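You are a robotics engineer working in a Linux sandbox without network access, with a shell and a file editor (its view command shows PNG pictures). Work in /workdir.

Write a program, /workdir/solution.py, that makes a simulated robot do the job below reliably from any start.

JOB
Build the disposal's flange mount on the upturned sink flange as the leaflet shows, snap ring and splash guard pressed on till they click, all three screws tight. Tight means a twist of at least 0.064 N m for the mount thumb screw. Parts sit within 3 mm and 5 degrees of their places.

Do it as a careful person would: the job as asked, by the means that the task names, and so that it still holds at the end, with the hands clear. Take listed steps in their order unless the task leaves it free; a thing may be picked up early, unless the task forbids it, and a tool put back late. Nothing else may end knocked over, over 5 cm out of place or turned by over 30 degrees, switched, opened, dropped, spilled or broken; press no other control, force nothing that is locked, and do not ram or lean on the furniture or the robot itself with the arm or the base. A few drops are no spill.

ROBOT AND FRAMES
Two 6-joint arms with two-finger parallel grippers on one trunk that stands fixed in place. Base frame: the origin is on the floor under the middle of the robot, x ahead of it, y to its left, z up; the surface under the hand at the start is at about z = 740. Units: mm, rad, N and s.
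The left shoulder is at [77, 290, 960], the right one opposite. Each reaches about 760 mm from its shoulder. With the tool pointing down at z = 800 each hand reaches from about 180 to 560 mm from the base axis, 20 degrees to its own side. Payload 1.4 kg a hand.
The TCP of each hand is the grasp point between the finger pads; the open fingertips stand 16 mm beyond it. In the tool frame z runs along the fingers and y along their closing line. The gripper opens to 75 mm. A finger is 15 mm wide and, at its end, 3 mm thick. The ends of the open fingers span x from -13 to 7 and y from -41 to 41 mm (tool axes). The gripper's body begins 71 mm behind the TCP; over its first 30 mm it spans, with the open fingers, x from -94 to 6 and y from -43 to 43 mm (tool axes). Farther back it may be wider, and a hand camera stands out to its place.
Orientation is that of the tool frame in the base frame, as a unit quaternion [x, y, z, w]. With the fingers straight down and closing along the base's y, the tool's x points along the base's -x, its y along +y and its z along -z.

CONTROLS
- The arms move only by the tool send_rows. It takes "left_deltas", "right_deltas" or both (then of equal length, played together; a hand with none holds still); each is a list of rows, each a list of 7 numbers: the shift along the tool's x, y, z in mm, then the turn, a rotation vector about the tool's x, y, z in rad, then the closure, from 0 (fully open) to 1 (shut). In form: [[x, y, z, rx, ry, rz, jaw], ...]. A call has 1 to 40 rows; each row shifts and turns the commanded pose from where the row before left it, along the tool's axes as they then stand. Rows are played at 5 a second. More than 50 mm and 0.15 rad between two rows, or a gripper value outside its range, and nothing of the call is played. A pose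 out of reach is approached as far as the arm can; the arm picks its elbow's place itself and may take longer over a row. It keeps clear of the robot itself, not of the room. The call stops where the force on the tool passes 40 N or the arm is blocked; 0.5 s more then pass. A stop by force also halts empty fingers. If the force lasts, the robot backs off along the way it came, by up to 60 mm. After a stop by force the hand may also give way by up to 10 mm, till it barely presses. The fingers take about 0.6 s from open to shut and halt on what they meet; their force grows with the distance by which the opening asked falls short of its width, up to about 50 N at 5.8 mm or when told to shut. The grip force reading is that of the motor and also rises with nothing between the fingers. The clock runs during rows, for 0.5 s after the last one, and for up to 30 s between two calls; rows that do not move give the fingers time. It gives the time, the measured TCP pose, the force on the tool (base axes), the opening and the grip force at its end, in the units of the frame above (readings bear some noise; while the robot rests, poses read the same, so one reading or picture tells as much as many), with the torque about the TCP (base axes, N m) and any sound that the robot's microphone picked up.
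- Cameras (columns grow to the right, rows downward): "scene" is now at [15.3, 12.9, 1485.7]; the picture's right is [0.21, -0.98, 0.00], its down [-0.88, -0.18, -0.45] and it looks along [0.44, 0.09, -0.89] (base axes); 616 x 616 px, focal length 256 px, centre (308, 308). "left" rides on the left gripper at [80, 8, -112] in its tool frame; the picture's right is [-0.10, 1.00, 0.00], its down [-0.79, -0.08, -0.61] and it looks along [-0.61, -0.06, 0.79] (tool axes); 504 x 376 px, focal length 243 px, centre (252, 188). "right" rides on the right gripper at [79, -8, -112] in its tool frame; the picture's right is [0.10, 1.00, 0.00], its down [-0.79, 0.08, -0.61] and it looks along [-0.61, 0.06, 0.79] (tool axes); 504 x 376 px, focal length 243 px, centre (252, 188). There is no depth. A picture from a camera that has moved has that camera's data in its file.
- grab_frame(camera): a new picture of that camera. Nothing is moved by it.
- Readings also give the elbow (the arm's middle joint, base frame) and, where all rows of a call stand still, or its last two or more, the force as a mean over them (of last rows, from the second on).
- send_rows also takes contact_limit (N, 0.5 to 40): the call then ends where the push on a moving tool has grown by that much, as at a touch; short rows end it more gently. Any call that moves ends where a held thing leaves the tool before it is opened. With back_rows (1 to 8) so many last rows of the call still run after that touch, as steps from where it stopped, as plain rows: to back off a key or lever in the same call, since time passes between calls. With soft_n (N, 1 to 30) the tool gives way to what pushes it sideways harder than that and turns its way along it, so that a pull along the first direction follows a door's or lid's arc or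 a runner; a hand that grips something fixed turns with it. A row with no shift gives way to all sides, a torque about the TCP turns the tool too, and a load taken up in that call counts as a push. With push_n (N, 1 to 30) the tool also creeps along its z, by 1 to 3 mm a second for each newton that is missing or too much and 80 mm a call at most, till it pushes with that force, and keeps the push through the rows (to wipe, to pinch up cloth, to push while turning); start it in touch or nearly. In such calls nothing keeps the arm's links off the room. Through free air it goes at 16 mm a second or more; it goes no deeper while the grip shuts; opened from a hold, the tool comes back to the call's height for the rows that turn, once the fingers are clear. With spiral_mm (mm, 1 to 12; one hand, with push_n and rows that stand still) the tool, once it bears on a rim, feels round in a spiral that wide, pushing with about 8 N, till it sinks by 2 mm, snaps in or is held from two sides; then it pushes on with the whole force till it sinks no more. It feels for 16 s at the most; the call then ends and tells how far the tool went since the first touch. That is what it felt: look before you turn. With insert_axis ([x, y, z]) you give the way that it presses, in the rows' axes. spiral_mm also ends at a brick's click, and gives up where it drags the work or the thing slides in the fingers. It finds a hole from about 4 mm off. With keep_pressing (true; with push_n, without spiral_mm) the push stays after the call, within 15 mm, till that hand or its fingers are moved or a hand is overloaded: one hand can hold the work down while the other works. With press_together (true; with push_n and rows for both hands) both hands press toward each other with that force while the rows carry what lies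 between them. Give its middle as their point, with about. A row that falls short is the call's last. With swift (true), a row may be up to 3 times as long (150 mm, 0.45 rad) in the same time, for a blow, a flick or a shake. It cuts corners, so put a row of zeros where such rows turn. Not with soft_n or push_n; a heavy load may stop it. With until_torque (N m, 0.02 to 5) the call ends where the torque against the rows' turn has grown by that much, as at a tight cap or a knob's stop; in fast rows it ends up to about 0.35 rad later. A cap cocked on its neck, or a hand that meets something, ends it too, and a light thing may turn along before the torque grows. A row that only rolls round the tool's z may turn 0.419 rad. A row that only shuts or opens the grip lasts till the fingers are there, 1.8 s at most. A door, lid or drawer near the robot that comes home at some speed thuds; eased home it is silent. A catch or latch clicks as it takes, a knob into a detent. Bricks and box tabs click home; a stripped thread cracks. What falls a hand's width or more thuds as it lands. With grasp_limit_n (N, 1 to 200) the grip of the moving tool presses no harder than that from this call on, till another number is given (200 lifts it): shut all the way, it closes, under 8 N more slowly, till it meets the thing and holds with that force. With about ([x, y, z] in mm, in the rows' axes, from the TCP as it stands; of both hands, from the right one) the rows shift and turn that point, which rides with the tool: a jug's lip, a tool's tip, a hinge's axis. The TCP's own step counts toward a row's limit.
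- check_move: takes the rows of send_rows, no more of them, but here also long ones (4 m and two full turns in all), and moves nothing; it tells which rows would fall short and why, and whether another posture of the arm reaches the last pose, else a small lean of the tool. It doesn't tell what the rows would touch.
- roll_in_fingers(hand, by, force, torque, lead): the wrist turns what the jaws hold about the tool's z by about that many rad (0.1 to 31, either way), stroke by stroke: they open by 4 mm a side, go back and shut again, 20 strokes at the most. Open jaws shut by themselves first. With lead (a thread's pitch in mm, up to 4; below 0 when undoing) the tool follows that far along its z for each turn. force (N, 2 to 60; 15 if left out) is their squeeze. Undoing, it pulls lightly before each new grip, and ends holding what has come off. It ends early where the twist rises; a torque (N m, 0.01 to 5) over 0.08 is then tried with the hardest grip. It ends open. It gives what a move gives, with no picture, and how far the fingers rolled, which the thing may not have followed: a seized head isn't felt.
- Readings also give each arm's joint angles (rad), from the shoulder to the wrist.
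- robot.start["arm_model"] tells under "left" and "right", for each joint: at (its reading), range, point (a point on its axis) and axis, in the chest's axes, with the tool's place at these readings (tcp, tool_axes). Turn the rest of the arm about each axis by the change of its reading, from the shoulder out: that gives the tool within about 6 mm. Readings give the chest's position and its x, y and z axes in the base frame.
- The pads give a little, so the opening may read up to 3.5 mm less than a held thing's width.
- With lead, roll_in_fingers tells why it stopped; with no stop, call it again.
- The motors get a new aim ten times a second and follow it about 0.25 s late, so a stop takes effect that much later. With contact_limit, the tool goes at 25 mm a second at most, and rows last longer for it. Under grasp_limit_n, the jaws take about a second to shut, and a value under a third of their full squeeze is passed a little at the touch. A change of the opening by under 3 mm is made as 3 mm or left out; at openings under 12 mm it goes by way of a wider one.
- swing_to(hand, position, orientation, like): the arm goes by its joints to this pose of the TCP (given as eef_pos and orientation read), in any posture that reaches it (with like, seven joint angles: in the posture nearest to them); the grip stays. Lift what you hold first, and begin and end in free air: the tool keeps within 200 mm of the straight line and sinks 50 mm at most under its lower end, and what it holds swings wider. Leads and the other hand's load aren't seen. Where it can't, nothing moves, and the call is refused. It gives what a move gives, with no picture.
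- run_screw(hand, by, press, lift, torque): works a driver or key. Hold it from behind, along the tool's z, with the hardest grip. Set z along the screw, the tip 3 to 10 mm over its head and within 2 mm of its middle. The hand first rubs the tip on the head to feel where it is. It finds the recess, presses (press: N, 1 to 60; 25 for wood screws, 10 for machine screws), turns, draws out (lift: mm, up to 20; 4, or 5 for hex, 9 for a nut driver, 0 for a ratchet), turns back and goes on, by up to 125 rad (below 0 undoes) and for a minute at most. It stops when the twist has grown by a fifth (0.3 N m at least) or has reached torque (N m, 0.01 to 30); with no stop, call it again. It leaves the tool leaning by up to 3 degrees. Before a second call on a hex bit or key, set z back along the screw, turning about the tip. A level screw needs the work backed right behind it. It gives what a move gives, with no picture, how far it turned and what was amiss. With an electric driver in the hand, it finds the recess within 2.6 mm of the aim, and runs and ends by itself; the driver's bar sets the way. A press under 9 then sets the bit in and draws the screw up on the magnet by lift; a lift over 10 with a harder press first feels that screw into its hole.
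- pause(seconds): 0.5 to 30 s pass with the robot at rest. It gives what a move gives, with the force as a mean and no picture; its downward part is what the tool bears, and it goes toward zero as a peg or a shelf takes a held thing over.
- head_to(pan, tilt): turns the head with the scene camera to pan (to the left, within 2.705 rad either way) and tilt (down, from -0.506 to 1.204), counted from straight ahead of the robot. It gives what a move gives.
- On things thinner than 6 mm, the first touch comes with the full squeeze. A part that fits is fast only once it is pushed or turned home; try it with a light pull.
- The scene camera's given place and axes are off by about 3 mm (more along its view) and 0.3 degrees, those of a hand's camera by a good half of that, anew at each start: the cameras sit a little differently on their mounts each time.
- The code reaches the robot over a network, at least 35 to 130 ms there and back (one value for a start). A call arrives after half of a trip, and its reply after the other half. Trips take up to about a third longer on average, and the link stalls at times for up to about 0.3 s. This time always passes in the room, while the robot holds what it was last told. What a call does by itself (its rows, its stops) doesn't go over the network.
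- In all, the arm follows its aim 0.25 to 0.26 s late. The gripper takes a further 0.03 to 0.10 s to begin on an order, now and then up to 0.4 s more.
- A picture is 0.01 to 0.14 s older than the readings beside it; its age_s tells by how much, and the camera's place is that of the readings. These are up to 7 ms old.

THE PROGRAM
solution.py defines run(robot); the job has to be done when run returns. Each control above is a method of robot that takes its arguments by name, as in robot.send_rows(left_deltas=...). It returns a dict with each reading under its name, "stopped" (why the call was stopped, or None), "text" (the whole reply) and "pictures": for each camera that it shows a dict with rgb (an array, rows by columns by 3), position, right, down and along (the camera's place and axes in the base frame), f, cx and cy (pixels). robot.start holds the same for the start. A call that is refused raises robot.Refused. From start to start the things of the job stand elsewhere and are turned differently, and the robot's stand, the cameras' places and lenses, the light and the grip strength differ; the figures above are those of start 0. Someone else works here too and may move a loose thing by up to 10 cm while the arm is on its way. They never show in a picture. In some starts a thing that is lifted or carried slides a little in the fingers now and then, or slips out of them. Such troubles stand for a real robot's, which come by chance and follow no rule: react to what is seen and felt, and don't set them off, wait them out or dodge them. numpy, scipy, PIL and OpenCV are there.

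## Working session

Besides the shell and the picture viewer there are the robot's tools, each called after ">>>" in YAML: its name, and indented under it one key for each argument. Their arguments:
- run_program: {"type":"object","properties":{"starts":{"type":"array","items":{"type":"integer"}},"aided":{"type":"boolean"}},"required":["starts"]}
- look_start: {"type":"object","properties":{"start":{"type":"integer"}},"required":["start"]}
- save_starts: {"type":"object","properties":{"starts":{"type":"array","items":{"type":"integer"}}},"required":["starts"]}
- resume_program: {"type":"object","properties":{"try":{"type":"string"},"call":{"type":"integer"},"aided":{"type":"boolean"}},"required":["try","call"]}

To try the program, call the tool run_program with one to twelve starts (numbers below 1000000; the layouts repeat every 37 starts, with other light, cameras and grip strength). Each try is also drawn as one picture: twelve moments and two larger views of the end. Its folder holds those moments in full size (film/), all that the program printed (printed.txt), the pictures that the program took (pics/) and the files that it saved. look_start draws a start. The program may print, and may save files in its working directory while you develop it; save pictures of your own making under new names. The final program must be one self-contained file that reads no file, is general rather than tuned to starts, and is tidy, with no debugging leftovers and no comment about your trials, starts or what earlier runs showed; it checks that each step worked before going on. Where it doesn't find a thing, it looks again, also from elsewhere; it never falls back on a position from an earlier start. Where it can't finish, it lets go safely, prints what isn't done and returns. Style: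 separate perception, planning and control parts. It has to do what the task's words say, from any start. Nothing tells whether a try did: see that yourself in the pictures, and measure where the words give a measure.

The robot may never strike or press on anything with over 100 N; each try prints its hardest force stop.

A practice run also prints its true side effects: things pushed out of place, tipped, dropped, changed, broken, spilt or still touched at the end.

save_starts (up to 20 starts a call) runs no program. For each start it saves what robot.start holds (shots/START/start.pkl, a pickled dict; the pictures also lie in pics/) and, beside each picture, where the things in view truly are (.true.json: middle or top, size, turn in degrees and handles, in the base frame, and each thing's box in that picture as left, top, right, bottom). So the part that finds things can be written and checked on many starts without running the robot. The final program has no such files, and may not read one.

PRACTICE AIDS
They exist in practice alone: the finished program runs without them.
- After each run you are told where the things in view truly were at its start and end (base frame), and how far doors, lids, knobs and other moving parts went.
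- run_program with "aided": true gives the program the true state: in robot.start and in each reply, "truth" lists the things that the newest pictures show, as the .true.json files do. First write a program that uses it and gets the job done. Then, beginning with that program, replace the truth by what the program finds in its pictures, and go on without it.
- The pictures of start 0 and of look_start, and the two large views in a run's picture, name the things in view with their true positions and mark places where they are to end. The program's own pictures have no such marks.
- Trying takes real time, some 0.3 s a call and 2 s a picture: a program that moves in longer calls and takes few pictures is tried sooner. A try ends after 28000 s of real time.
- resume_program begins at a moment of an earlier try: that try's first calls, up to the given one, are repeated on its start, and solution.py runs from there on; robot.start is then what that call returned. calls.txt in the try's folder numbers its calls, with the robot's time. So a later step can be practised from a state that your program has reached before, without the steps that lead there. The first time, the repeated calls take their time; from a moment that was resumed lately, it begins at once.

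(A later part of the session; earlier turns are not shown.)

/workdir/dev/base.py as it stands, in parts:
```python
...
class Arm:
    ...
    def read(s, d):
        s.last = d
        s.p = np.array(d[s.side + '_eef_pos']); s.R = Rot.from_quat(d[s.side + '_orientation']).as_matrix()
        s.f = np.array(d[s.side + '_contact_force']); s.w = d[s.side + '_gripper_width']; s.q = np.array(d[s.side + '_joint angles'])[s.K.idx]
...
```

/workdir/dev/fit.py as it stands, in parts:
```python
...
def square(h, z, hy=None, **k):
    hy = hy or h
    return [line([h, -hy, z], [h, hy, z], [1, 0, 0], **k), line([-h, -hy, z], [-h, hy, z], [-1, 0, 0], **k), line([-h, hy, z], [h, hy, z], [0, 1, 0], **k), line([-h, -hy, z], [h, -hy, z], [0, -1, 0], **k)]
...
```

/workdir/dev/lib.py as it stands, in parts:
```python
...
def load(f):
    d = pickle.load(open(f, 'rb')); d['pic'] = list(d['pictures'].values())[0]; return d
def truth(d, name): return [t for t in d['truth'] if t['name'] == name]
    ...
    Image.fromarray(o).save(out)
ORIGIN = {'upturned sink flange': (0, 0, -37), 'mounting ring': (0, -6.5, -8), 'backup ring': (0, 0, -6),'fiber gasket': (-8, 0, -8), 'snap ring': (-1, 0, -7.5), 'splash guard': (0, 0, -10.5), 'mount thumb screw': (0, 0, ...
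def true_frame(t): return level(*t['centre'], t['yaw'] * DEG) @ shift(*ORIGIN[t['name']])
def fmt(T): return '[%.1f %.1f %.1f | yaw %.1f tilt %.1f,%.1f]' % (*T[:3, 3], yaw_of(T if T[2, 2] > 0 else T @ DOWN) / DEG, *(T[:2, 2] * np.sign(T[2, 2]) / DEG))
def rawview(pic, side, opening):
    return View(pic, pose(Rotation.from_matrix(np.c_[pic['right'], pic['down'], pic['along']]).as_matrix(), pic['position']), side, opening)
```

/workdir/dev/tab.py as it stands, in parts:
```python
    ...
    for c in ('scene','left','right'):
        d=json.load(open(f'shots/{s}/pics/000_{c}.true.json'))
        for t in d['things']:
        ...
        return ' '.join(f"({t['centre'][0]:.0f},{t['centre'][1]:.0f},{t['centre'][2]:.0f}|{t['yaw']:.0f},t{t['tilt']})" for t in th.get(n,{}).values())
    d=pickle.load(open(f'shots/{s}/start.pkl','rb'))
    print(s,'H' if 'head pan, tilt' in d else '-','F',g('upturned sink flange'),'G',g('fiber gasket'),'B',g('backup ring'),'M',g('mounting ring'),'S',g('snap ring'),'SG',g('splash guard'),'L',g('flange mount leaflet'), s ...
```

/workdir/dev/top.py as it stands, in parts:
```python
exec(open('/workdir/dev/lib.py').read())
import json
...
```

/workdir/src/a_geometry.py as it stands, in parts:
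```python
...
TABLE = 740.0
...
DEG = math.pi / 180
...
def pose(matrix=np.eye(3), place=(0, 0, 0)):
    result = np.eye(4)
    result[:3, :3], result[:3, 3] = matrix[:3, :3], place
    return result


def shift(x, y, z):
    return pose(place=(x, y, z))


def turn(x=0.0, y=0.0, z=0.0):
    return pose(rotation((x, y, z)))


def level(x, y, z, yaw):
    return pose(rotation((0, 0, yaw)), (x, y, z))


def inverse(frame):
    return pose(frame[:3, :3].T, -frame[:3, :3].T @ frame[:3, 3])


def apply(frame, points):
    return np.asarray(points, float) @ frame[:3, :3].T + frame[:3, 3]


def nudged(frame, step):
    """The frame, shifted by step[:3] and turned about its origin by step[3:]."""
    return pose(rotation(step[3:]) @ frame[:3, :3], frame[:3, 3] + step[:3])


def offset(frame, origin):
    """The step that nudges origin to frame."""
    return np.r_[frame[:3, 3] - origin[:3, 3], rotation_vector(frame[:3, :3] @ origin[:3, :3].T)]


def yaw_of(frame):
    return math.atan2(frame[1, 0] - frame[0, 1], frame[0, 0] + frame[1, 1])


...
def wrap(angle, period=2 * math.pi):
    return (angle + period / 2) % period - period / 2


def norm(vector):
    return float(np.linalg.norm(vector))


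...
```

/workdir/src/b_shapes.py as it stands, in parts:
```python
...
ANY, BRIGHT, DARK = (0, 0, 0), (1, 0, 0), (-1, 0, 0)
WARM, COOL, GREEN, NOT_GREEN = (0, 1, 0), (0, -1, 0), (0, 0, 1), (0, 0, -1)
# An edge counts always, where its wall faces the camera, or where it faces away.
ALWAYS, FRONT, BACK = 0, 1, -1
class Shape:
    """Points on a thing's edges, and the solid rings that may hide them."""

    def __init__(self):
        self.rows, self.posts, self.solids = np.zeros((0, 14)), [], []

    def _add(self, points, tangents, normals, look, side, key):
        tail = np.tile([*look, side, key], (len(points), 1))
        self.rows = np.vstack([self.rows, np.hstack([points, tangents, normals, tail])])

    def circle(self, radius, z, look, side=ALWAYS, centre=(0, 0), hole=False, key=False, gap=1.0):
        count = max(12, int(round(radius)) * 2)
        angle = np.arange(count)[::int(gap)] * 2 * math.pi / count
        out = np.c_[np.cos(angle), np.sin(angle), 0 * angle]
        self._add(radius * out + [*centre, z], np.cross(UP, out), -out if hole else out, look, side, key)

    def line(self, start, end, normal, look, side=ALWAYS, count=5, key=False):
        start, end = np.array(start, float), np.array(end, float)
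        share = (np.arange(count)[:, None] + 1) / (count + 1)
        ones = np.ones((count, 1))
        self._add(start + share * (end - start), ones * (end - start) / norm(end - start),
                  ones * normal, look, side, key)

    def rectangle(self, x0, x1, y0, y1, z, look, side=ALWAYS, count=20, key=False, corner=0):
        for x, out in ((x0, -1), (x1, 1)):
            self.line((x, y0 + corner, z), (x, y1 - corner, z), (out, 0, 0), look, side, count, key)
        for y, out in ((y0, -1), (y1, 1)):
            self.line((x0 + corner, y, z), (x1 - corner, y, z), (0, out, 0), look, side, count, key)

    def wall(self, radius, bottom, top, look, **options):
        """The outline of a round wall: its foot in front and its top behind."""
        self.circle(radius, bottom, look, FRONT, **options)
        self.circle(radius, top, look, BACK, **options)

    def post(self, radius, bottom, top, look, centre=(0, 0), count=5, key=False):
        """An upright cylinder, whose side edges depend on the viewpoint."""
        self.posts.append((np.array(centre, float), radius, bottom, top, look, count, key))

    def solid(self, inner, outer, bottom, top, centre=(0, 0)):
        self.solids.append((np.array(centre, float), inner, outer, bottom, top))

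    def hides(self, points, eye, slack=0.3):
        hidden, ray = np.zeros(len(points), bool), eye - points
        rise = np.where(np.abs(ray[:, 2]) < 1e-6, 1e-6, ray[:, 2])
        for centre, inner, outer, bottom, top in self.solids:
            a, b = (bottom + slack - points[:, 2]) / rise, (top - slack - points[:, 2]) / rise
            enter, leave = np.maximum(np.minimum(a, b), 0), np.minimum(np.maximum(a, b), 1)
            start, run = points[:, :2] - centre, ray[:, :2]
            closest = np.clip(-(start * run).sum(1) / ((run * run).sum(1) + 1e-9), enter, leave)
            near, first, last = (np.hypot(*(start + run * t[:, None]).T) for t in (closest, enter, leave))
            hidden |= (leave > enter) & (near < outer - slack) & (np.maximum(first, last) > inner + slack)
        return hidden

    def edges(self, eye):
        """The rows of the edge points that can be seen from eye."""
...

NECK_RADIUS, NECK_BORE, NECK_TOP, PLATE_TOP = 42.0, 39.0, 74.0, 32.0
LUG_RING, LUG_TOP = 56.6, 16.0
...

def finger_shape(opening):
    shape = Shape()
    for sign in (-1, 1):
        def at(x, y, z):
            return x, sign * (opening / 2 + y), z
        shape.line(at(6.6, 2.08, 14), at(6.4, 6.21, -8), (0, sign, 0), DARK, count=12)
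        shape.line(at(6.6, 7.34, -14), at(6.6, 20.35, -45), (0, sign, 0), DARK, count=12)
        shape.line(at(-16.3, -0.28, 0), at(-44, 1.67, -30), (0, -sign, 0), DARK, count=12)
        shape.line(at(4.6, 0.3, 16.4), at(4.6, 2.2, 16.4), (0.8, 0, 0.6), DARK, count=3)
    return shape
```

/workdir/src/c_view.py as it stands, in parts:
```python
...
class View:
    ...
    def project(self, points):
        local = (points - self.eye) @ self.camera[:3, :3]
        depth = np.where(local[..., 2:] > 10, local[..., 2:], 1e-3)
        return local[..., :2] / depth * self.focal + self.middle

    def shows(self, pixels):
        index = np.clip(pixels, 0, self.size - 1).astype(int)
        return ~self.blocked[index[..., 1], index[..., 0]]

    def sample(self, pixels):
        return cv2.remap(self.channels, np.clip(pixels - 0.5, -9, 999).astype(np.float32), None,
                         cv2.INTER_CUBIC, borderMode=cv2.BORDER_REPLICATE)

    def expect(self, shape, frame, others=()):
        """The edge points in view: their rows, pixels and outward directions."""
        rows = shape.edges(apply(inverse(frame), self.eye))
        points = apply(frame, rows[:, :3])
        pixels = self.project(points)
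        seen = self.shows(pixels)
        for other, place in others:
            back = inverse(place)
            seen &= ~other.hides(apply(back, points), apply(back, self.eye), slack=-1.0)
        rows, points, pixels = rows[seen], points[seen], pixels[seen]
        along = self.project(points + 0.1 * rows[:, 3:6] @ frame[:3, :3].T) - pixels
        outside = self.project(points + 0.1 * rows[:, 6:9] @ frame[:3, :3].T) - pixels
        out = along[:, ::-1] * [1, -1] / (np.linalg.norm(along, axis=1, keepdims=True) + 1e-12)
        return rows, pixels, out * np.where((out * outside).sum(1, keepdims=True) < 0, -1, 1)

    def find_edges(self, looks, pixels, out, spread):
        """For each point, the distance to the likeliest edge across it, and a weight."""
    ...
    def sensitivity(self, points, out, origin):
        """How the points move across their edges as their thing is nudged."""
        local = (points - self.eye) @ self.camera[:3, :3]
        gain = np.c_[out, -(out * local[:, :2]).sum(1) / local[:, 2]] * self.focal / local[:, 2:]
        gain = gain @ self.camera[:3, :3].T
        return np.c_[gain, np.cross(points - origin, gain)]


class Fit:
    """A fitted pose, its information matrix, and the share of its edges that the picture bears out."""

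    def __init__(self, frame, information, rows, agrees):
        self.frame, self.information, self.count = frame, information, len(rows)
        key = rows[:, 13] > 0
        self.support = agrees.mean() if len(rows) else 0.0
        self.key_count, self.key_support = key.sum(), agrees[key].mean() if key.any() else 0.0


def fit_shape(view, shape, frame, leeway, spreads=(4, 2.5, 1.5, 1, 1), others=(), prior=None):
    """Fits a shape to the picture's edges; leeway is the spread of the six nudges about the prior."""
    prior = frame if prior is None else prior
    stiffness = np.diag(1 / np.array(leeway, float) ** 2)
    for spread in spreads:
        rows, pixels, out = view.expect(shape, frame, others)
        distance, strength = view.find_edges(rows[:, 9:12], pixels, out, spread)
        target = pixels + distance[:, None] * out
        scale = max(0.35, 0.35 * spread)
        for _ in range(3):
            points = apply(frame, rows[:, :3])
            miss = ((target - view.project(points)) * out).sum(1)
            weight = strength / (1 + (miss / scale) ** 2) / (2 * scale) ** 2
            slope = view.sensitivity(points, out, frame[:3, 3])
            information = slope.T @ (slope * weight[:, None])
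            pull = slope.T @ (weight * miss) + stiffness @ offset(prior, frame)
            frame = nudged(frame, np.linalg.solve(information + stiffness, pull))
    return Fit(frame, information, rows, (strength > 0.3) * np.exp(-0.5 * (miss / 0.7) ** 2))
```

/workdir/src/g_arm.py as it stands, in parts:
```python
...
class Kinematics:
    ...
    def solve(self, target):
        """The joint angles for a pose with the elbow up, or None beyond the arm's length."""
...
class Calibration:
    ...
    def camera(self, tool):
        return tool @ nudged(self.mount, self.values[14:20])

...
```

```bash
cd /workdir; python3 - <<'E'
import re
s=open('src/b_shapes.py').read()
s=s.replace('''WARM, COOL, GREEN, NOT_GREEN = (0, 1, 0), (0, -1, 0), (0, 0, 1), (0, 0, -1)
''','''WARM, COOL, NOT_GREEN, BLACK = (0, 1, 0), (0, -1, 0), (0, 0, -1), (-0.8, 0, -0.6)
''')
s=s.replace('''    """Points on a thing's edges, and the solid rings that may hide them."""

    def __init__(self):
        self.rows, self.posts, self.solids = np.zeros((0, 14)), [], []
''','''    """Points on a thing's edges, and the solid rings that may hide them.

    Key edges belong to the marks that tell how the thing is turned; folds counts the turns that look alike.
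    """

    def __init__(self, folds=0):
        self.rows, self.posts, self.solids = np.zeros((0, 14)), [], []
        self.folds, self.mark, self.skin = folds, None, None
''')
s=s.replace('''key=False, gap=1.0):
        count = max(12, int(round(radius)) * 2)
        angle = np.arange(count)[::int(gap)] * 2 * math.pi / count
''','''key=False):
        count = max(12, int(round(radius)) * 2)
        angle = np.arange(count) * 2 * math.pi / count
''')
s=s.replace('''count=20, key=False, corner=0):
        for x, out in ((x0, -1), (x1, 1)):
            self.line((x, y0 + corner, z), (x, y1 - corner, z), (out, 0, 0), look, side, count, key)
        for y, out in ((y0, -1), (y1, 1)):
            self.line((x0 + corner, y, z), (x1 - corner, y, z), (0, out, 0), look, side, count, key)
''','''XX''').replace('''    def rectangle(self, x0, x1, y0, y1, z, look, side=ALWAYS, XX''','''    def square(self, half, z, look, side, count=20):
        for out in (-1, 1):
            self.line((out * half, -half, z), (out * half, half, z), (out, 0, 0), look, side, count)
            self.line((-half, out * half, z), (half, out * half, z), (0, out, 0), look, side, count)
''')
s=s.replace('''    def hides(self, points, eye, slack=0.3):
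        hidden, ray = np.zeros(len(points), bool), eye - points
        rise = np.where(np.abs(ray[:, 2]) < 1e-6, 1e-6, ray[:, 2])
        for centre, inner, outer, bottom, top in self.solids:
''','''    def colour(self, radius, z, low, high):
        """A circle on the thing's face, and the bounds of the brightness, warmth and greenness there."""
        angle = np.arange(36) * 10 * DEG
        self.skin = np.c_[radius * np.cos(angle), radius * np.sin(angle), z + 0 * angle], low, high

    def hides(self, points, eye, slack=0.3, count=None):
        hidden, ray = np.zeros(len(points), bool), eye - points
        rise = np.where(np.abs(ray[:, 2]) < 1e-6, 1e-6, ray[:, 2])
        for centre, inner, outer, bottom, top in self.solids[:count]:
''')
i=s.index('NECK_RADIUS, NECK_BORE'); j=s.index('def finger_shape')
s=s[:i]+'''NECK_RADIUS, NECK_BORE, NECK_TOP = 42.0, 39.0, 74.0
LUG_RING, LUG_TOP = 56.7, 16.0
LUG_ANGLES = np.array([90, 210, 330]) * DEG
SCREW_LENGTH, HEAD_FOOT = 50.5, 42.0
ANYTHING = (-1, -1, -1), (2, 1, 1)


def board_shape():
    shape = Shape(folds=4)
    shape.square(100, 30, WARM, BACK)
    shape.square(100, 0, WARM, FRONT, count=10)
    shape.square(82, 32, COOL, BACK)
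    shape.square(82, 30, COOL, FRONT)
    shape.circle(NECK_BORE, NECK_TOP, BRIGHT, hole=True, key=True)
    shape.solid(NECK_BORE, NECK_RADIUS, 30, NECK_TOP)
    shape.colour(91, 30, *ANYTHING)
    return shape


def tabbed_ring_shape(inner, outer, half_width, tab_inner, tab_outer, height, look, colours):
    """A flat ring with an upright tab on its x axis."""
    shape, thickness, middle = Shape(folds=1), 2.8, (tab_inner + tab_outer) / 2
    shape.wall(outer, 0, thickness, look)
    shape.wall(inner, 0, thickness, look, hole=True)
    shape.solid(inner, outer, 0, thickness)
    section = [(middle, z) for z in np.arange(4, height - 0.5, 1.0)]
    for sign in (-1, 1):
        y, out = sign * half_width, (0, sign, 0)
        shape.line((middle, y, thickness), (middle, y, height), out, look, count=4, key=True)
        if tab_inner > outer:
            shape.line((outer, y, 0), (tab_outer, y, 0), out, look, FRONT, key=True)
            shape.line((outer, y, thickness), (tab_inner, y, thickness), out, look, BACK, key=True)
            section += [(r, 1.5) for r in np.linspace(outer + 3, middle, 5)]
    shape.line((tab_outer, -half_width, height), (tab_outer, half_width, height), (1, 0, 0), look, BACK, key=True)
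    shape.line((tab_inner, -half_width, height), (tab_inner, half_width, height), (-1, 0, 0), look, BACK, key=True)
    shape.mark = np.array(section), 0.0, half_width / middle, look
    shape.colour((inner + outer) / 2, thickness, *colours)
    return shape


def backup_ring_shape():
    shape = Shape()
    shape.circle(68.5, 12.5, ANY)
    shape.circle(64.8, 12.5, ANY, FRONT, hole=True)
    shape.circle(64.8, 2.5, ANY, FRONT, hole=True)
    shape.wall(42.9, 0.3, 2.5, ANY, hole=True)
    shape.solid(42.9, 68.5, 0, 2.5)
    shape.solid(64.8, 68.5, 0, 12.5)
    shape.colour(50, 2.5, *ANYTHING)
    return shape


def mounting_ring_shape():
    shape, foot, top = Shape(folds=3), 0.9, LUG_TOP - 0.9
    centres = LUG_RING * np.c_[np.cos(LUG_ANGLES), np.sin(LUG_ANGLES)]
    for radius, hole in ((50.6, False), (42.5, True)):
        shape.wall(radius, foot, top, WARM, hole=hole)
        shape.circle(radius, top, BRIGHT, FRONT, hole=hole)
    shape.solid(42.5, 50.6, 0, top)
    for centre in centres:
        shape.wall(7, foot, top, WARM, centre=centre, key=True)
        shape.circle(7, top, BRIGHT, FRONT, centre, key=True)
        shape.circle(3.2, top - 1, BRIGHT, centre=centre, hole=True, key=True)
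        shape.post(7, 0, top, WARM, centre, count=3, key=True)
        shape.solid(4.2, 7, 0, top, centre)
    places = shape.rows[:, :2]
    off_wall = np.linalg.norm(places, axis=1) > 51.1
    off_lugs = np.linalg.norm(places[:, None] - centres, axis=2).min(1) > 7.5
    shape.rows = shape.rows[np.where(shape.rows[:, 13] > 0, off_wall, off_lugs)]
    section = [(r, z) for r in (53, 55, 58, 60) for z in (top, 10, 5)]
    shape.mark = np.array(section), LUG_ANGLES[0], 6 / LUG_RING, WARM
    shape.colour(46.5, top, *ANYTHING)
    return shape


def guard_shape():
    shape = Shape()
    shape.wall(42.5, 8, 11.2, BLACK)
    shape.circle(38.2, 21, BLACK, BACK)
    shape.circle(38.2, 21, BRIGHT, FRONT)
    shape.circle(33, 21, BRIGHT, FRONT, hole=True)
    shape.circle(33, 3.5, DARK, FRONT, hole=True)
    shape.wall(5.4, 0, 3.5, ANY, hole=True)
    shape.solid(33, 38.2, 0, 21)
    shape.solid(33, 42.5, 8, 11.2)
    shape.solid(5.4, 33, 0, 3.5)
    shape.colour(20, 3.5, *ANYTHING)
    return shape


def screw_shape(sleeve=False):
    shape = Shape()
    shape.circle(9.7, SCREW_LENGTH, ANY)
    shape.circle(9.7, HEAD_FOOT, ANY, FRONT)
    shape.post(9.7, HEAD_FOOT, SCREW_LENGTH, ANY, count=3)
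    shape.post(2.8, 17, HEAD_FOOT, ANY, count=7)
    shape.circle(5, 17, ANY)
    shape.solid(-1, 9.7, HEAD_FOOT, SCREW_LENGTH)
    shape.solid(-1, 2.8, 0, SCREW_LENGTH)
    shape.solid(-1, 5, 15, 17)
    if sleeve:
        shape.post(7.3, -3, 15, BLACK)
        shape.wall(7.3, -3, 15, BLACK)
    else:
        shape.post(2.8, 0, 15, ANY, count=6)
        shape.circle(2.5, 0, ANY, FRONT)
    shape.colour(5, SCREW_LENGTH, *ANYTHING)
    return shape


BOARD, BACKUP_RING, MOUNTING_RING, GUARD = board_shape(), backup_ring_shape(), mounting_ring_shape(), guard_shape()
GASKET = tabbed_ring_shape(42.0, 60.1, 8.1, 72.6, 75.8, 16, WARM, ANYTHING)
SNAP_RING = tabbed_ring_shape(42.55, 47, 7.2, 45, 48.3, 14.5, BLACK, ANYTHING)
SCREW, SCREW_IN_SLEEVE = screw_shape(), screw_shape(sleeve=True)


'''+s[j:]
open('src/b_shapes.py','w').write(s)

s=open('src/c_view.py').read()
s=s.replace('''    def shows(self, pixels):''','''    def ground(self, pixels, height):
        """Where the rays through these pixels meet a level; far away where they do not."""
        rays = np.concatenate([(pixels - self.middle) / self.focal, np.ones_like(pixels[..., :1])], -1)
        rays = rays @ self.camera[:3, :3].T
        return self.eye + rays * (height - self.eye[2]) / np.minimum(rays[..., 2:], -1e-3)

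    def shows(self, pixels):''')
s=s.replace('''    def expect(self, shape, frame, others=()):
        """The edge points in view: their rows, pixels and outward directions."""
        rows = shape.edges(apply(inverse(frame), self.eye))
        points = apply(frame, rows[:, :3])
        pixels = self.project(points)
        seen = self.shows(pixels)
        for other, place in others:
            back = inverse(place)
            seen &= ~other.hides(apply(back, points), apply(back, self.eye), slack=-1.0)
        rows, points, pixels = rows[seen], points[seen], pixels[seen]
''','''    def sees(self, points, others=()):
        """Which points are hidden neither by the hand nor by the others, given as shapes with their poses."""
        seen = self.shows(self.project(points))
        for other, place in others:
            back = inverse(place)
            seen &= ~other.hides(apply(back, points), apply(back, self.eye), slack=-1.0)
        return seen

    def expect(self, shape, frame, others=(), clip=True):
        """The edge points in view: their rows, pixels and outward directions."""
        rows = shape.edges(apply(inverse(frame), self.eye))
        if clip:
            rows = rows[self.sees(apply(frame, rows[:, :3]), others)]
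        points = apply(frame, rows[:, :3])
        pixels = self.project(points)
''')
i=s.index('class Fit:')
s=s[:i]+'''class Fit:
    """A fitted pose, its information matrix, and the share of its edges that the picture bears out."""

    def __init__(self, view, shape, frame, information, agrees):
        self.view, self.shape, self.frame, self.information = view, shape, frame, information
        self.support = agrees.mean() if len(agrees) else 0.0
        self.share = len(agrees) / max(1, len(shape.edges(apply(inverse(frame), view.eye))))
        self.merit = self.support * min(1.0, 1.3 * self.share) ** 0.5

    def colour(self, others=()):
        points = apply(self.frame, self.shape.skin[0])
        points = points[self.view.sees(points, others)]
        return np.median(self.view.sample(self.view.project(points)[None])[0], 0) if len(points) else None

    def has_colour(self, others=()):
        colour, (_, low, high) = self.colour(others), self.shape.skin
        return colour is not None and bool(np.all((low <= colour) & (colour <= high)))


def fit_shape(view, shape, frame, leeway, spreads=(4, 2.5, 1.5, 1, 1), others=(), prior=None, pivot=None, keys=True):
    """Fits a shape to the picture's edges.

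    Leeway is the spread of the three shifts and three turns away from the prior pose, along and about
    the axes of the pivot. Without keys, the marks that depend on the thing's turn are left out.
    """
    prior = frame if prior is None else prior
    pivot = shift(*prior[:3, 3]) if pivot is None else pivot
    axes, lever = pivot[:3, :3].T, pivot[:3, 3] - prior[:3, 3]
    motion = np.block([[axes, axes @ np.cross(np.eye(3), lever).T], [0 * axes, axes]])
    stiffness = motion.T @ np.diag(1 / np.array(leeway, float) ** 2) @ motion
    for spread in spreads:
        rows, pixels, out = view.expect(shape, frame, others)
        used = (rows[:, 13] == 0) | keys
        rows, pixels, out = rows[used], pixels[used], out[used]
        distance, strength = view.find_edges(rows[:, 9:12], pixels, out, spread)
        target = pixels + distance[:, None] * out
        scale = max(0.35, 0.35 * spread)
        for _ in range(3):
            points = apply(frame, rows[:, :3])
            miss = ((target - view.project(points)) * out).sum(1)
            weight = strength / (1 + (miss / scale) ** 2) / (2 * scale) ** 2
            slope = view.sensitivity(points, out, frame[:3, 3])
            information = slope.T @ (slope * weight[:, None])
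            pull = slope.T @ (weight * miss) + stiffness @ offset(prior, frame)
            frame = nudged(frame, np.linalg.solve(information + stiffness, pull))
    return Fit(view, shape, frame, information, (strength > 0.3) * np.exp(-0.5 * (miss / 0.7) ** 2))
'''
open('src/c_view.py','w').write(s)
E
cat > src/d_find.py <<'E'


# ======================================================================
# Perception: finding things
# ======================================================================

def likely_places(view, shape, frame, reach, count, keys=False):
    """The best few places within reach of a pose, at its height and attitude, by the edges around them."""
    coarse = float(np.clip(1.7 * view.focal / norm(view.eye - frame[:3, 3]), 1.0, 3.0))
    smooth = cv2.GaussianBlur(view.channels, (0, 0), 0.8 * coarse)
    slopes = np.stack(np.gradient(smooth, axis=(1, 0)), -1) * coarse
    step, tile = round(2 * coarse), 24
    pixels = np.stack(np.meshgrid(np.arange(0, view.size[0], step), np.arange(0, view.size[1], step)), -1) + 0.5
    places = view.ground(pixels, frame[2, 3])
    wanted = np.linalg.norm(places - frame[:3, 3], axis=-1) < reach
    scores = np.zeros(wanted.shape, np.float32)
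    for top, left in itertools.product(range(0, scores.shape[0], tile), range(0, scores.shape[1], tile)):
        area = np.s_[top:top + tile, left:left + tile]
        spots = places[area][wanted[area]]
        if not len(spots):
            continue
        rows, _, out = view.expect(shape, pose(frame, spots.mean(0)), clip=False)
        used = np.flatnonzero((rows[:, 13] == 0) | keys)
        used = used[np.linspace(0, len(used) - 1, min(len(used), 56)).astype(int)]
        looks, out = rows[used, 9:12], out[used]
        at = view.project(spots[:, None] + rows[used, :3] @ frame[:3, :3].T)
        seen, index = view.shows(at), np.clip(at, 0, view.size - 1).astype(int)
        slope = slopes[index[..., 1], index[..., 0]]
        across = -np.einsum("gncd,nd->gnc", slope, out)
        along = np.linalg.norm(np.einsum("gncd,nd->gnc", slope, out[:, ::-1] * [1, -1]), axis=2)
        edge = np.where(looks.any(1), (across * looks).sum(2), np.linalg.norm(across, axis=2))
        votes = np.clip((edge - along) / 0.012, 0, 1) * seen
        scores[area][wanted[area]] = votes.sum(1) / np.maximum(seen.sum(1), 0.75 * len(used))
    peaks = np.flatnonzero((scores == cv2.dilate(scores, np.ones((5, 5)))) & (scores > 0.15))
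    peaks = peaks[np.argsort(-scores.flat[peaks])[:count]]
    return [(scores.flat[peak], pose(frame, places.reshape(-1, 3)[peak])) for peak in peaks]


def search(view, shape, frame, reach, leeway, others=(), count=5, keys=False):
    """Fits of a shape within reach of a pose, the best first."""
    fits = [fit_shape(view, shape, place, leeway, (4, 3, 2, 1.5, 1, 1), others, keys=keys)
            for _, place in likely_places(view, shape, frame, reach, count, keys)]
    return sorted((fit for fit in fits if fit.has_colour(others)), key=lambda fit: -fit.merit)


def mark_profile(view, shape, frame, others=()):
    """For each degree by which the ring may be turned from its pose, how well its mark stands out there."""
    section, azimuth, half, look = shape.mark
    angle = azimuth + np.arange(360) * DEG
    local = np.stack([np.outer(section[:, 0], np.cos(angle)), np.outer(section[:, 0], np.sin(angle)),
                      np.outer(section[:, 1], np.ones(360))], -1).reshape(-1, 3)
    eye, points = apply(inverse(frame), view.eye), apply(frame, local)
    behind = eye + (local - eye) * (eye[2] + 1) / (eye[2] - local[:, 2:])
    free = (view.sees(points, others) & ~shape.hides(behind, eye, slack=-0.8, count=1)).reshape(-1, 360)
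    value = (view.sample(view.project(points).reshape(-1, 360, 2)) @ look * free).sum(0)
    half = round(half / DEG)

    def window(first, last):
        total, count = (sum(np.roll(row, -k) for k in range(first, last + 1)) for row in (value, free.sum(0)))
        return total / np.maximum(count, 1), count / len(section) / (last - first + 1)

    (inside, share), (before, share_before), (after, share_after) = (
        window(1 - half, half - 1), window(-2 * half - 3, -half - 2), window(half + 2, 2 * half + 3))
    profile = (inside - (before + after) / 2 - 0.3 * np.abs(before - after)) \
        * np.sqrt(np.minimum(share, np.minimum(share_before, share_after)))
    return np.tile(profile.reshape(shape.folds, -1).sum(0), shape.folds)


def slit_profile(view, frame):
    """For each degree by which the guard may be turned from its pose, how well its eight slits show there."""
    angle, radius = np.arange(360) * DEG, np.arange(12.0, 30.0)
    local = np.stack([np.outer(radius, np.cos(angle)), np.outer(radius, np.sin(angle)),
                      np.full((len(radius), 360), 3.0)], -1).reshape(-1, 3)
    points = apply(frame, local)
    free = view.sees(points) & ~GUARD.hides(local, apply(inverse(frame), view.eye), slack=-1.5, count=2)
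    free = free.reshape(-1, 360)
    free &= np.roll(free, 5, 1) & np.roll(free, -5, 1)
    colour = view.sample(view.project(points).reshape(-1, 360, 2))
    line = ((colour - (np.roll(colour, 5, 1) + np.roll(colour, -5, 1)) / 2) * free[..., None]).sum(0)
    profile = np.linalg.norm(line, axis=1) / len(radius)
    return np.tile(profile.reshape(8, -1).sum(0), 8)
E
cat > dev/t.py <<'E'
exec(open('/workdir/dev/lib.py').read())
import json
K=[('fiber gasket',GASKET,750),('backup ring',BACKUP_RING,744),('mounting ring',MOUNTING_RING,744),('snap ring',SNAP_RING,750),('splash guard',GUARD,744),('mount thumb screw',SCREW_IN_SLEEVE,747)]
rec=[]
for s in range(int(sys.argv[1]),40,2):
    d=pickle.load(open(f'shots/{s}/start.pkl','rb')); th=[]
    for c in ('scene','left','right'): th+=json.load(open(f'shots/{s}/pics/000_{c}.true.json'))['things']
    for side in ('left','right'):
        v=rawview(d['pictures'][side],side,75); g=true_frame([t for t in th if t['name']=='upturned sink flange'][0]); t0=time.time()
        c=sorted((p for y in range(0,90,10) for p in likely_places(v,BOARD,level(430,40,TABLE,y*DEG),260,2,True)),key=lambda p:-p[0])[:4]
        b=max((fit_shape(v,BOARD,p,[30,30,15,.06,.06,.15],(8,6,4,3,2,1.5,1,1)) for _,p in c),key=lambda f:f.merit)
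        e=offset(b.frame,g); print(s,side,'board %.2f %.2f %.2f'%(c[0][0],b.support,b.share),e[:3],'yaw %.1f'%(wrap(yaw_of(b.frame)-yaw_of(g),math.pi/2)/DEG),'t %.1f'%(time.time()-t0))
        if b.merit<.5: continue
        rec.append(('board',True,b.support,b.share,b.colour(),s,side))
        fr=b.frame@turn(z=-round(wrap(yaw_of(b.frame)-yaw_of(g))/(math.pi/2))*math.pi/2); v.camera=g@inverse(fr)@v.camera
        for n,S,z in K:
            T=[true_frame(t) for t in th if t['name']==n]
            fs=search(v,S,level(420,0,z,0),520,[10,10,4,.08,.08,.001] if 'screw' not in n else [10,10,2,.02,.02,.001],count=6)
            for f in fs: rec.append((n,bool(T) and min(norm(f.frame[:2,3]-t[:2,3]) for t in T)<14,f.support,f.share,f.colour(),s,side))
            for t in T:
                rows=v.expect(S,t)[0]; sh=len(rows)/len(S.edges(apply(inverse(t),v.eye)))
                if sh>.7 and not any(norm(f.frame[:2,3]-t[:2,3])<14 for f in fs): print('    missed',n,'share %.2f dist %.0f'%(sh,norm(v.eye-t[:3,3])))
pickle.dump(rec,open('dev/rec%s.pkl'%sys.argv[1],'wb'))
E
export OMP_NUM_THREADS=1; (python3 dev/t.py 0 > dev/o0.txt 2>&1 &  python3 dev/t.py 1 > dev/o1.txt 2>&1; wait); cat dev/o0.txt dev/o1.txt | uniq | head -150
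```

```text
0 left board 0.71 0.83 0.97 [-15.19  11.2   -6.63] yaw -1.5 t 4.9
0 right board 0.92 0.83 0.92 [14.79  3.19 -2.72] yaw -1.4 t 3.5
2 left board 0.69 0.87 0.89 [-13.41  11.95  -8.62] yaw 1.5 t 3.8
2 right board 0.67 0.77 0.98 [31.04 16.67  8.35] yaw -0.1 t 3.5
4 left board 0.90 0.92 0.93 [  0.13 -20.17   2.41] yaw 0.2 t 4.7
4 right board 0.51 0.98 0.44 [-18.36  -7.62 -13.59] yaw 1.5 t 4.0
6 left board 0.97 0.87 0.95 [ 10.18 -22.81  -1.18] yaw -7.1 t 4.5
6 right board 0.52 0.87 0.57 [14.25 15.58 12.67] yaw -1.8 t 3.5
8 left board 0.96 0.91 0.93 [ 15.62 -16.13   0.83] yaw -2.8 t 3.8
8 right board 0.72 0.82 0.67 [-11.99   2.51 -13.42] yaw 2.5 t 2.8
10 left board 0.82 0.93 0.90 [ 6.06  4.96 -9.07] yaw -0.8 t 3.9
10 right board 0.46 0.82 0.59 [-14.52  -2.68 -26.47] yaw 1.1 t 3.6
12 left board 0.88 0.90 0.86 [ 2.43 -9.69 -0.11] yaw 0.6 t 4.1
12 right board 0.47 0.90 0.69 [-15.74  -8.76 -24.87] yaw 3.3 t 3.7
14 left board 0.88 0.82 0.76 [  4.76  -8.76 -13.68] yaw -0.2 t 2.0
14 right board 0.91 0.78 0.83 [-5.74  8.17 -5.69] yaw 1.6 t 3.2
16 left board 0.72 0.89 0.91 [ -2.9  -19.36   6.69] yaw 2.6 t 4.1
16 right board 0.88 0.84 0.92 [19.15  2.93  1.57] yaw -1.0 t 1.8
18 left board 0.92 0.87 0.95 [-13.23   1.76  -0.7 ] yaw 1.7 t 3.0
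18 right board 0.96 0.66 0.88 [-5.72  2.69 -1.17] yaw 2.0 t 2.5
20 left board 0.83 0.92 0.88 [  7.01 -14.36   3.92] yaw 1.4 t 3.8
20 right board 0.90 0.88 0.94 [ 1.64  2.35 -5.83] yaw -2.4 t 2.7
22 left board 0.68 0.90 0.97 [-12.76  13.67 -16.23] yaw -2.5 t 3.5
22 right board 0.59 0.94 0.67 [ 7.27 19.86  9.57] yaw 0.2 t 4.0
24 left board 0.93 0.87 0.83 [ 9.26 -4.52  0.46] yaw 0.6 t 5.0
24 right board 0.92 0.86 0.88 [ 2.36  3.17 -8.42] yaw -0.0 t 3.5
26 left board 0.86 0.84 0.93 [13.47 -6.26  5.89] yaw 3.9 t 3.8
26 right board 0.88 0.82 0.89 [10.98  8.68 -5.63] yaw -1.3 t 4.7
28 left board 0.96 0.88 0.86 [  3.37 -15.62  -1.29] yaw -5.3 t 3.9
    missed mount thumb screw share 0.81 dist 568
28 right board 0.79 0.76 0.69 [-10.76   8.54  -2.29] yaw 5.0 t 4.6
30 left board 0.84 0.87 0.95 [-7.55 -4.72  2.63] yaw 0.6 t 5.2
30 right board 0.49 0.79 0.86 [ 13.77 -15.12 -12.53] yaw -2.4 t 4.4
32 left board 0.87 0.86 0.90 [ 9.26 17.16 -4.75] yaw 4.1 t 4.0
32 right board 0.57 0.82 0.56 [ 0.84 12.52  6.42] yaw -0.3 t 3.1
34 left board 0.82 0.89 0.91 [-3.32 -0.2  -4.  ] yaw 0.0 t 4.0
    missed mount thumb screw share 0.79 dist 513
34 right board 0.91 0.74 0.85 [11.74  5.23  0.6 ] yaw -0.6 t 3.2
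36 left board 0.55 0.80 0.55 [ -1.37   2.69 -15.51] yaw -2.7 t 2.6
36 right board 0.88 0.77 0.97 [-7.15  1.66 -1.05] yaw 0.7 t 2.9
38 left board 0.97 0.94 0.81 [ 4.37  4.74 -3.04] yaw -1.8 t 5.2
38 right board 0.80 0.73 0.80 [ 1.29 18.33  9.09] yaw 1.1 t 4.1
1 left board 1.00 0.95 0.81 [ 4.77  5.48 -6.  ] yaw -2.0 t 4.3
1 right board 0.69 0.92 0.66 [-2.76 25.55  6.63] yaw 1.3 t 3.8
3 left board 0.38 0.97 0.29 [-1.61 -6.25  9.71] yaw 0.5 t 2.1
3 right board 0.97 0.85 0.83 [ 0.23  2.99 -5.25] yaw -0.3 t 3.6
5 left board 0.82 0.87 0.86 [ -4.64  13.51 -10.82] yaw 1.2 t 4.1
5 right board 0.53 0.94 0.47 [14.35 -6.98 -0.98] yaw -1.6 t 3.8
7 left board 0.43 0.99 0.30 [-8.16  0.07 12.36] yaw 0.8 t 2.6
7 right board 0.78 0.73 0.89 [ 4.89 11.99  5.42] yaw 2.2 t 3.5
9 left board 0.73 0.87 0.91 [  6.8  -22.56   5.94] yaw -0.0 t 6.1
9 right board 0.88 0.90 0.82 [19.16  6.    1.98] yaw -2.1 t 4.0
11 left board 0.94 0.94 0.81 [  3.53 -13.99   4.28] yaw 1.9 t 3.6
11 right board 0.83 0.88 0.91 [-0.6   3.24 -4.02] yaw -0.4 t 3.5
13 left board 0.66 0.84 1.00 [  5.88  47.84 -17.74] yaw 0.2 t 3.4
13 right board 0.49 0.90 0.40 [ 3.33  4.36 -7.24] yaw -0.7 t 4.4
15 left board 0.98 0.91 0.95 [ 4.71  3.24 -0.57] yaw -3.0 t 3.0
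15 right board 0.94 0.95 0.74 [ 6.63 -1.05  0.12] yaw -3.0 t 4.3
17 left board 0.73 0.81 0.90 [ 3.47 14.92 -5.73] yaw -1.1 t 4.8
17 right board 0.48 0.87 0.70 [24.16 14.09 20.82] yaw -2.4 t 2.9
19 left board 0.85 0.89 0.80 [ -5.09 -14.71   0.41] yaw 0.7 t 4.5
19 right board 0.72 0.93 0.81 [-8.74  7.56 -5.62] yaw 1.8 t 3.4
21 left board 0.79 0.89 0.69 [10.81  4.56 -7.3 ] yaw 1.4 t 2.5
21 right board 0.88 0.80 0.98 [10.59 11.38  5.44] yaw -0.3 t 3.2
23 left board 0.69 0.85 0.95 [-16.51   6.02  -7.79] yaw -0.5 t 3.6
23 right board 0.49 0.87 0.81 [ -4.16 -18.21 -18.16] yaw 0.8 t 3.3
25 left board 0.93 0.88 0.94 [-10.31   8.39  -5.1 ] yaw -2.7 t 4.3
25 right board 0.78 0.91 0.73 [-10.54   7.2   -2.65] yaw 2.7 t 2.4
27 left board 0.83 0.86 0.78 [  1.49  -0.48 -11.52] yaw -0.8 t 2.0
27 right board 0.84 0.88 0.86 [-10.07   1.89  -5.69] yaw -0.3 t 2.6
29 left board 0.90 0.82 0.92 [  2.32 -12.12   7.09] yaw -1.6 t 4.2
29 right board 0.85 0.84 0.81 [-20.27  -5.4   -0.41] yaw 2.0 t 4.0
31 left board 0.99 0.90 0.84 [10.87  0.66 -3.74] yaw 1.2 t 3.9
31 right board 0.83 0.84 0.84 [26.71  2.78  2.14] yaw -3.0 t 3.2
33 left board 0.62 0.80 0.52 [  7.68 -11.97  -8.05] yaw 2.0 t 2.2
33 right board 0.83 0.76 0.84 [12.94 12.27  7.68] yaw -1.0 t 3.6
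35 left board 0.78 0.87 0.93 [-4.83 -4.94 -0.39] yaw -2.9 t 4.9
35 right board 0.59 0.89 0.93 [ 10.17 -12.94 -14.46] yaw -2.8 t 3.2
37 left board 0.72 0.88 0.96 [-10.97  10.49  -2.5 ] yaw -1.6 t 5.1
37 right board 0.86 0.82 0.94 [20.04  5.28  1.3 ] yaw -1.7 t 4.4
39 left board 0.78 0.86 0.69 [  4.98 -21.23   1.47] yaw 1.9 t 2.3
39 right board 0.53 0.88 0.66 [28.47 10.53  7.67] yaw -1.1 t 3.2
```

```bash
cd /workdir; ls; ls src dev; cat mk.sh; wc -l src/*.py dev/*.py
```

```text
__pycache__
dev
m.png
m2.png
mk.sh
pics
runs
shots
solution.py
src
start0
dev:
base.py
cal.py
cal2.py
cams0.pkl
cams1.pkl
cams9.pkl
devtools.py
e1.py
e2.py
e3.py
e4.py
e5.py
fing.py
fit.py
geo.py
geo_backup.png
geo_gasket.png
geo_guard.png
geo_mount.png
geo_rtray.png
geo_screw.png
geo_snap.png
kin.py
lib.py
mont.py
o0.txt
o1.txt
obs.pkl
pm.py
rec0.pkl
rec1.pkl
t.py
t2.py
tab.py
top.py
viz.py
vm.py
x0.py
x1.py
x10.py
x11.py
x12.py
x13.py
x2.py
x3.py
x4.py
x5.py
x6.py
x7.py
x8.py
x9.py
z2.py
zoom.py

src:
a_geometry.py
b_shapes.py
c_view.py
d_find.py
g_arm.py
k_hand.py
#!/bin/sh
cd /workdir; cat src/[a-y]_*.py dev/devtools.py "$@" > solution.py; python3 -m py_compile solution.py && echo built
    82 src/a_geometry.py
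   216 src/b_shapes.py
   150 src/c_view.py
    81 src/d_find.py
   144 src/g_arm.py
   146 src/k_hand.py
   121 dev/base.py
    21 dev/cal.py
    36 dev/cal2.py
    29 dev/devtools.py
    17 dev/e1.py
    30 dev/e2.py
    26 dev/e3.py
    16 dev/e4.py
    33 dev/e5.py
    40 dev/fing.py
    80 dev/fit.py
    78 dev/geo.py
    29 dev/kin.py
    30 dev/lib.py
    15 dev/mont.py
    18 dev/pm.py
    23 dev/t.py
    27 dev/t2.py
    12 dev/tab.py
    13 dev/top.py
    20 dev/viz.py
    16 dev/vm.py
   119 dev/x0.py
    12 dev/x1.py
    18 dev/x10.py
    24 dev/x11.py
    30 dev/x12.py
    16 dev/x13.py
    18 dev/x2.py
    27 dev/x3.py
    40 dev/x4.py
    16 dev/x5.py
    15 dev/x6.py
    12 dev/x7.py
    35 dev/x8.py
    23 dev/x9.py
    15 dev/z2.py
    33 dev/zoom.py
  2002 total
```

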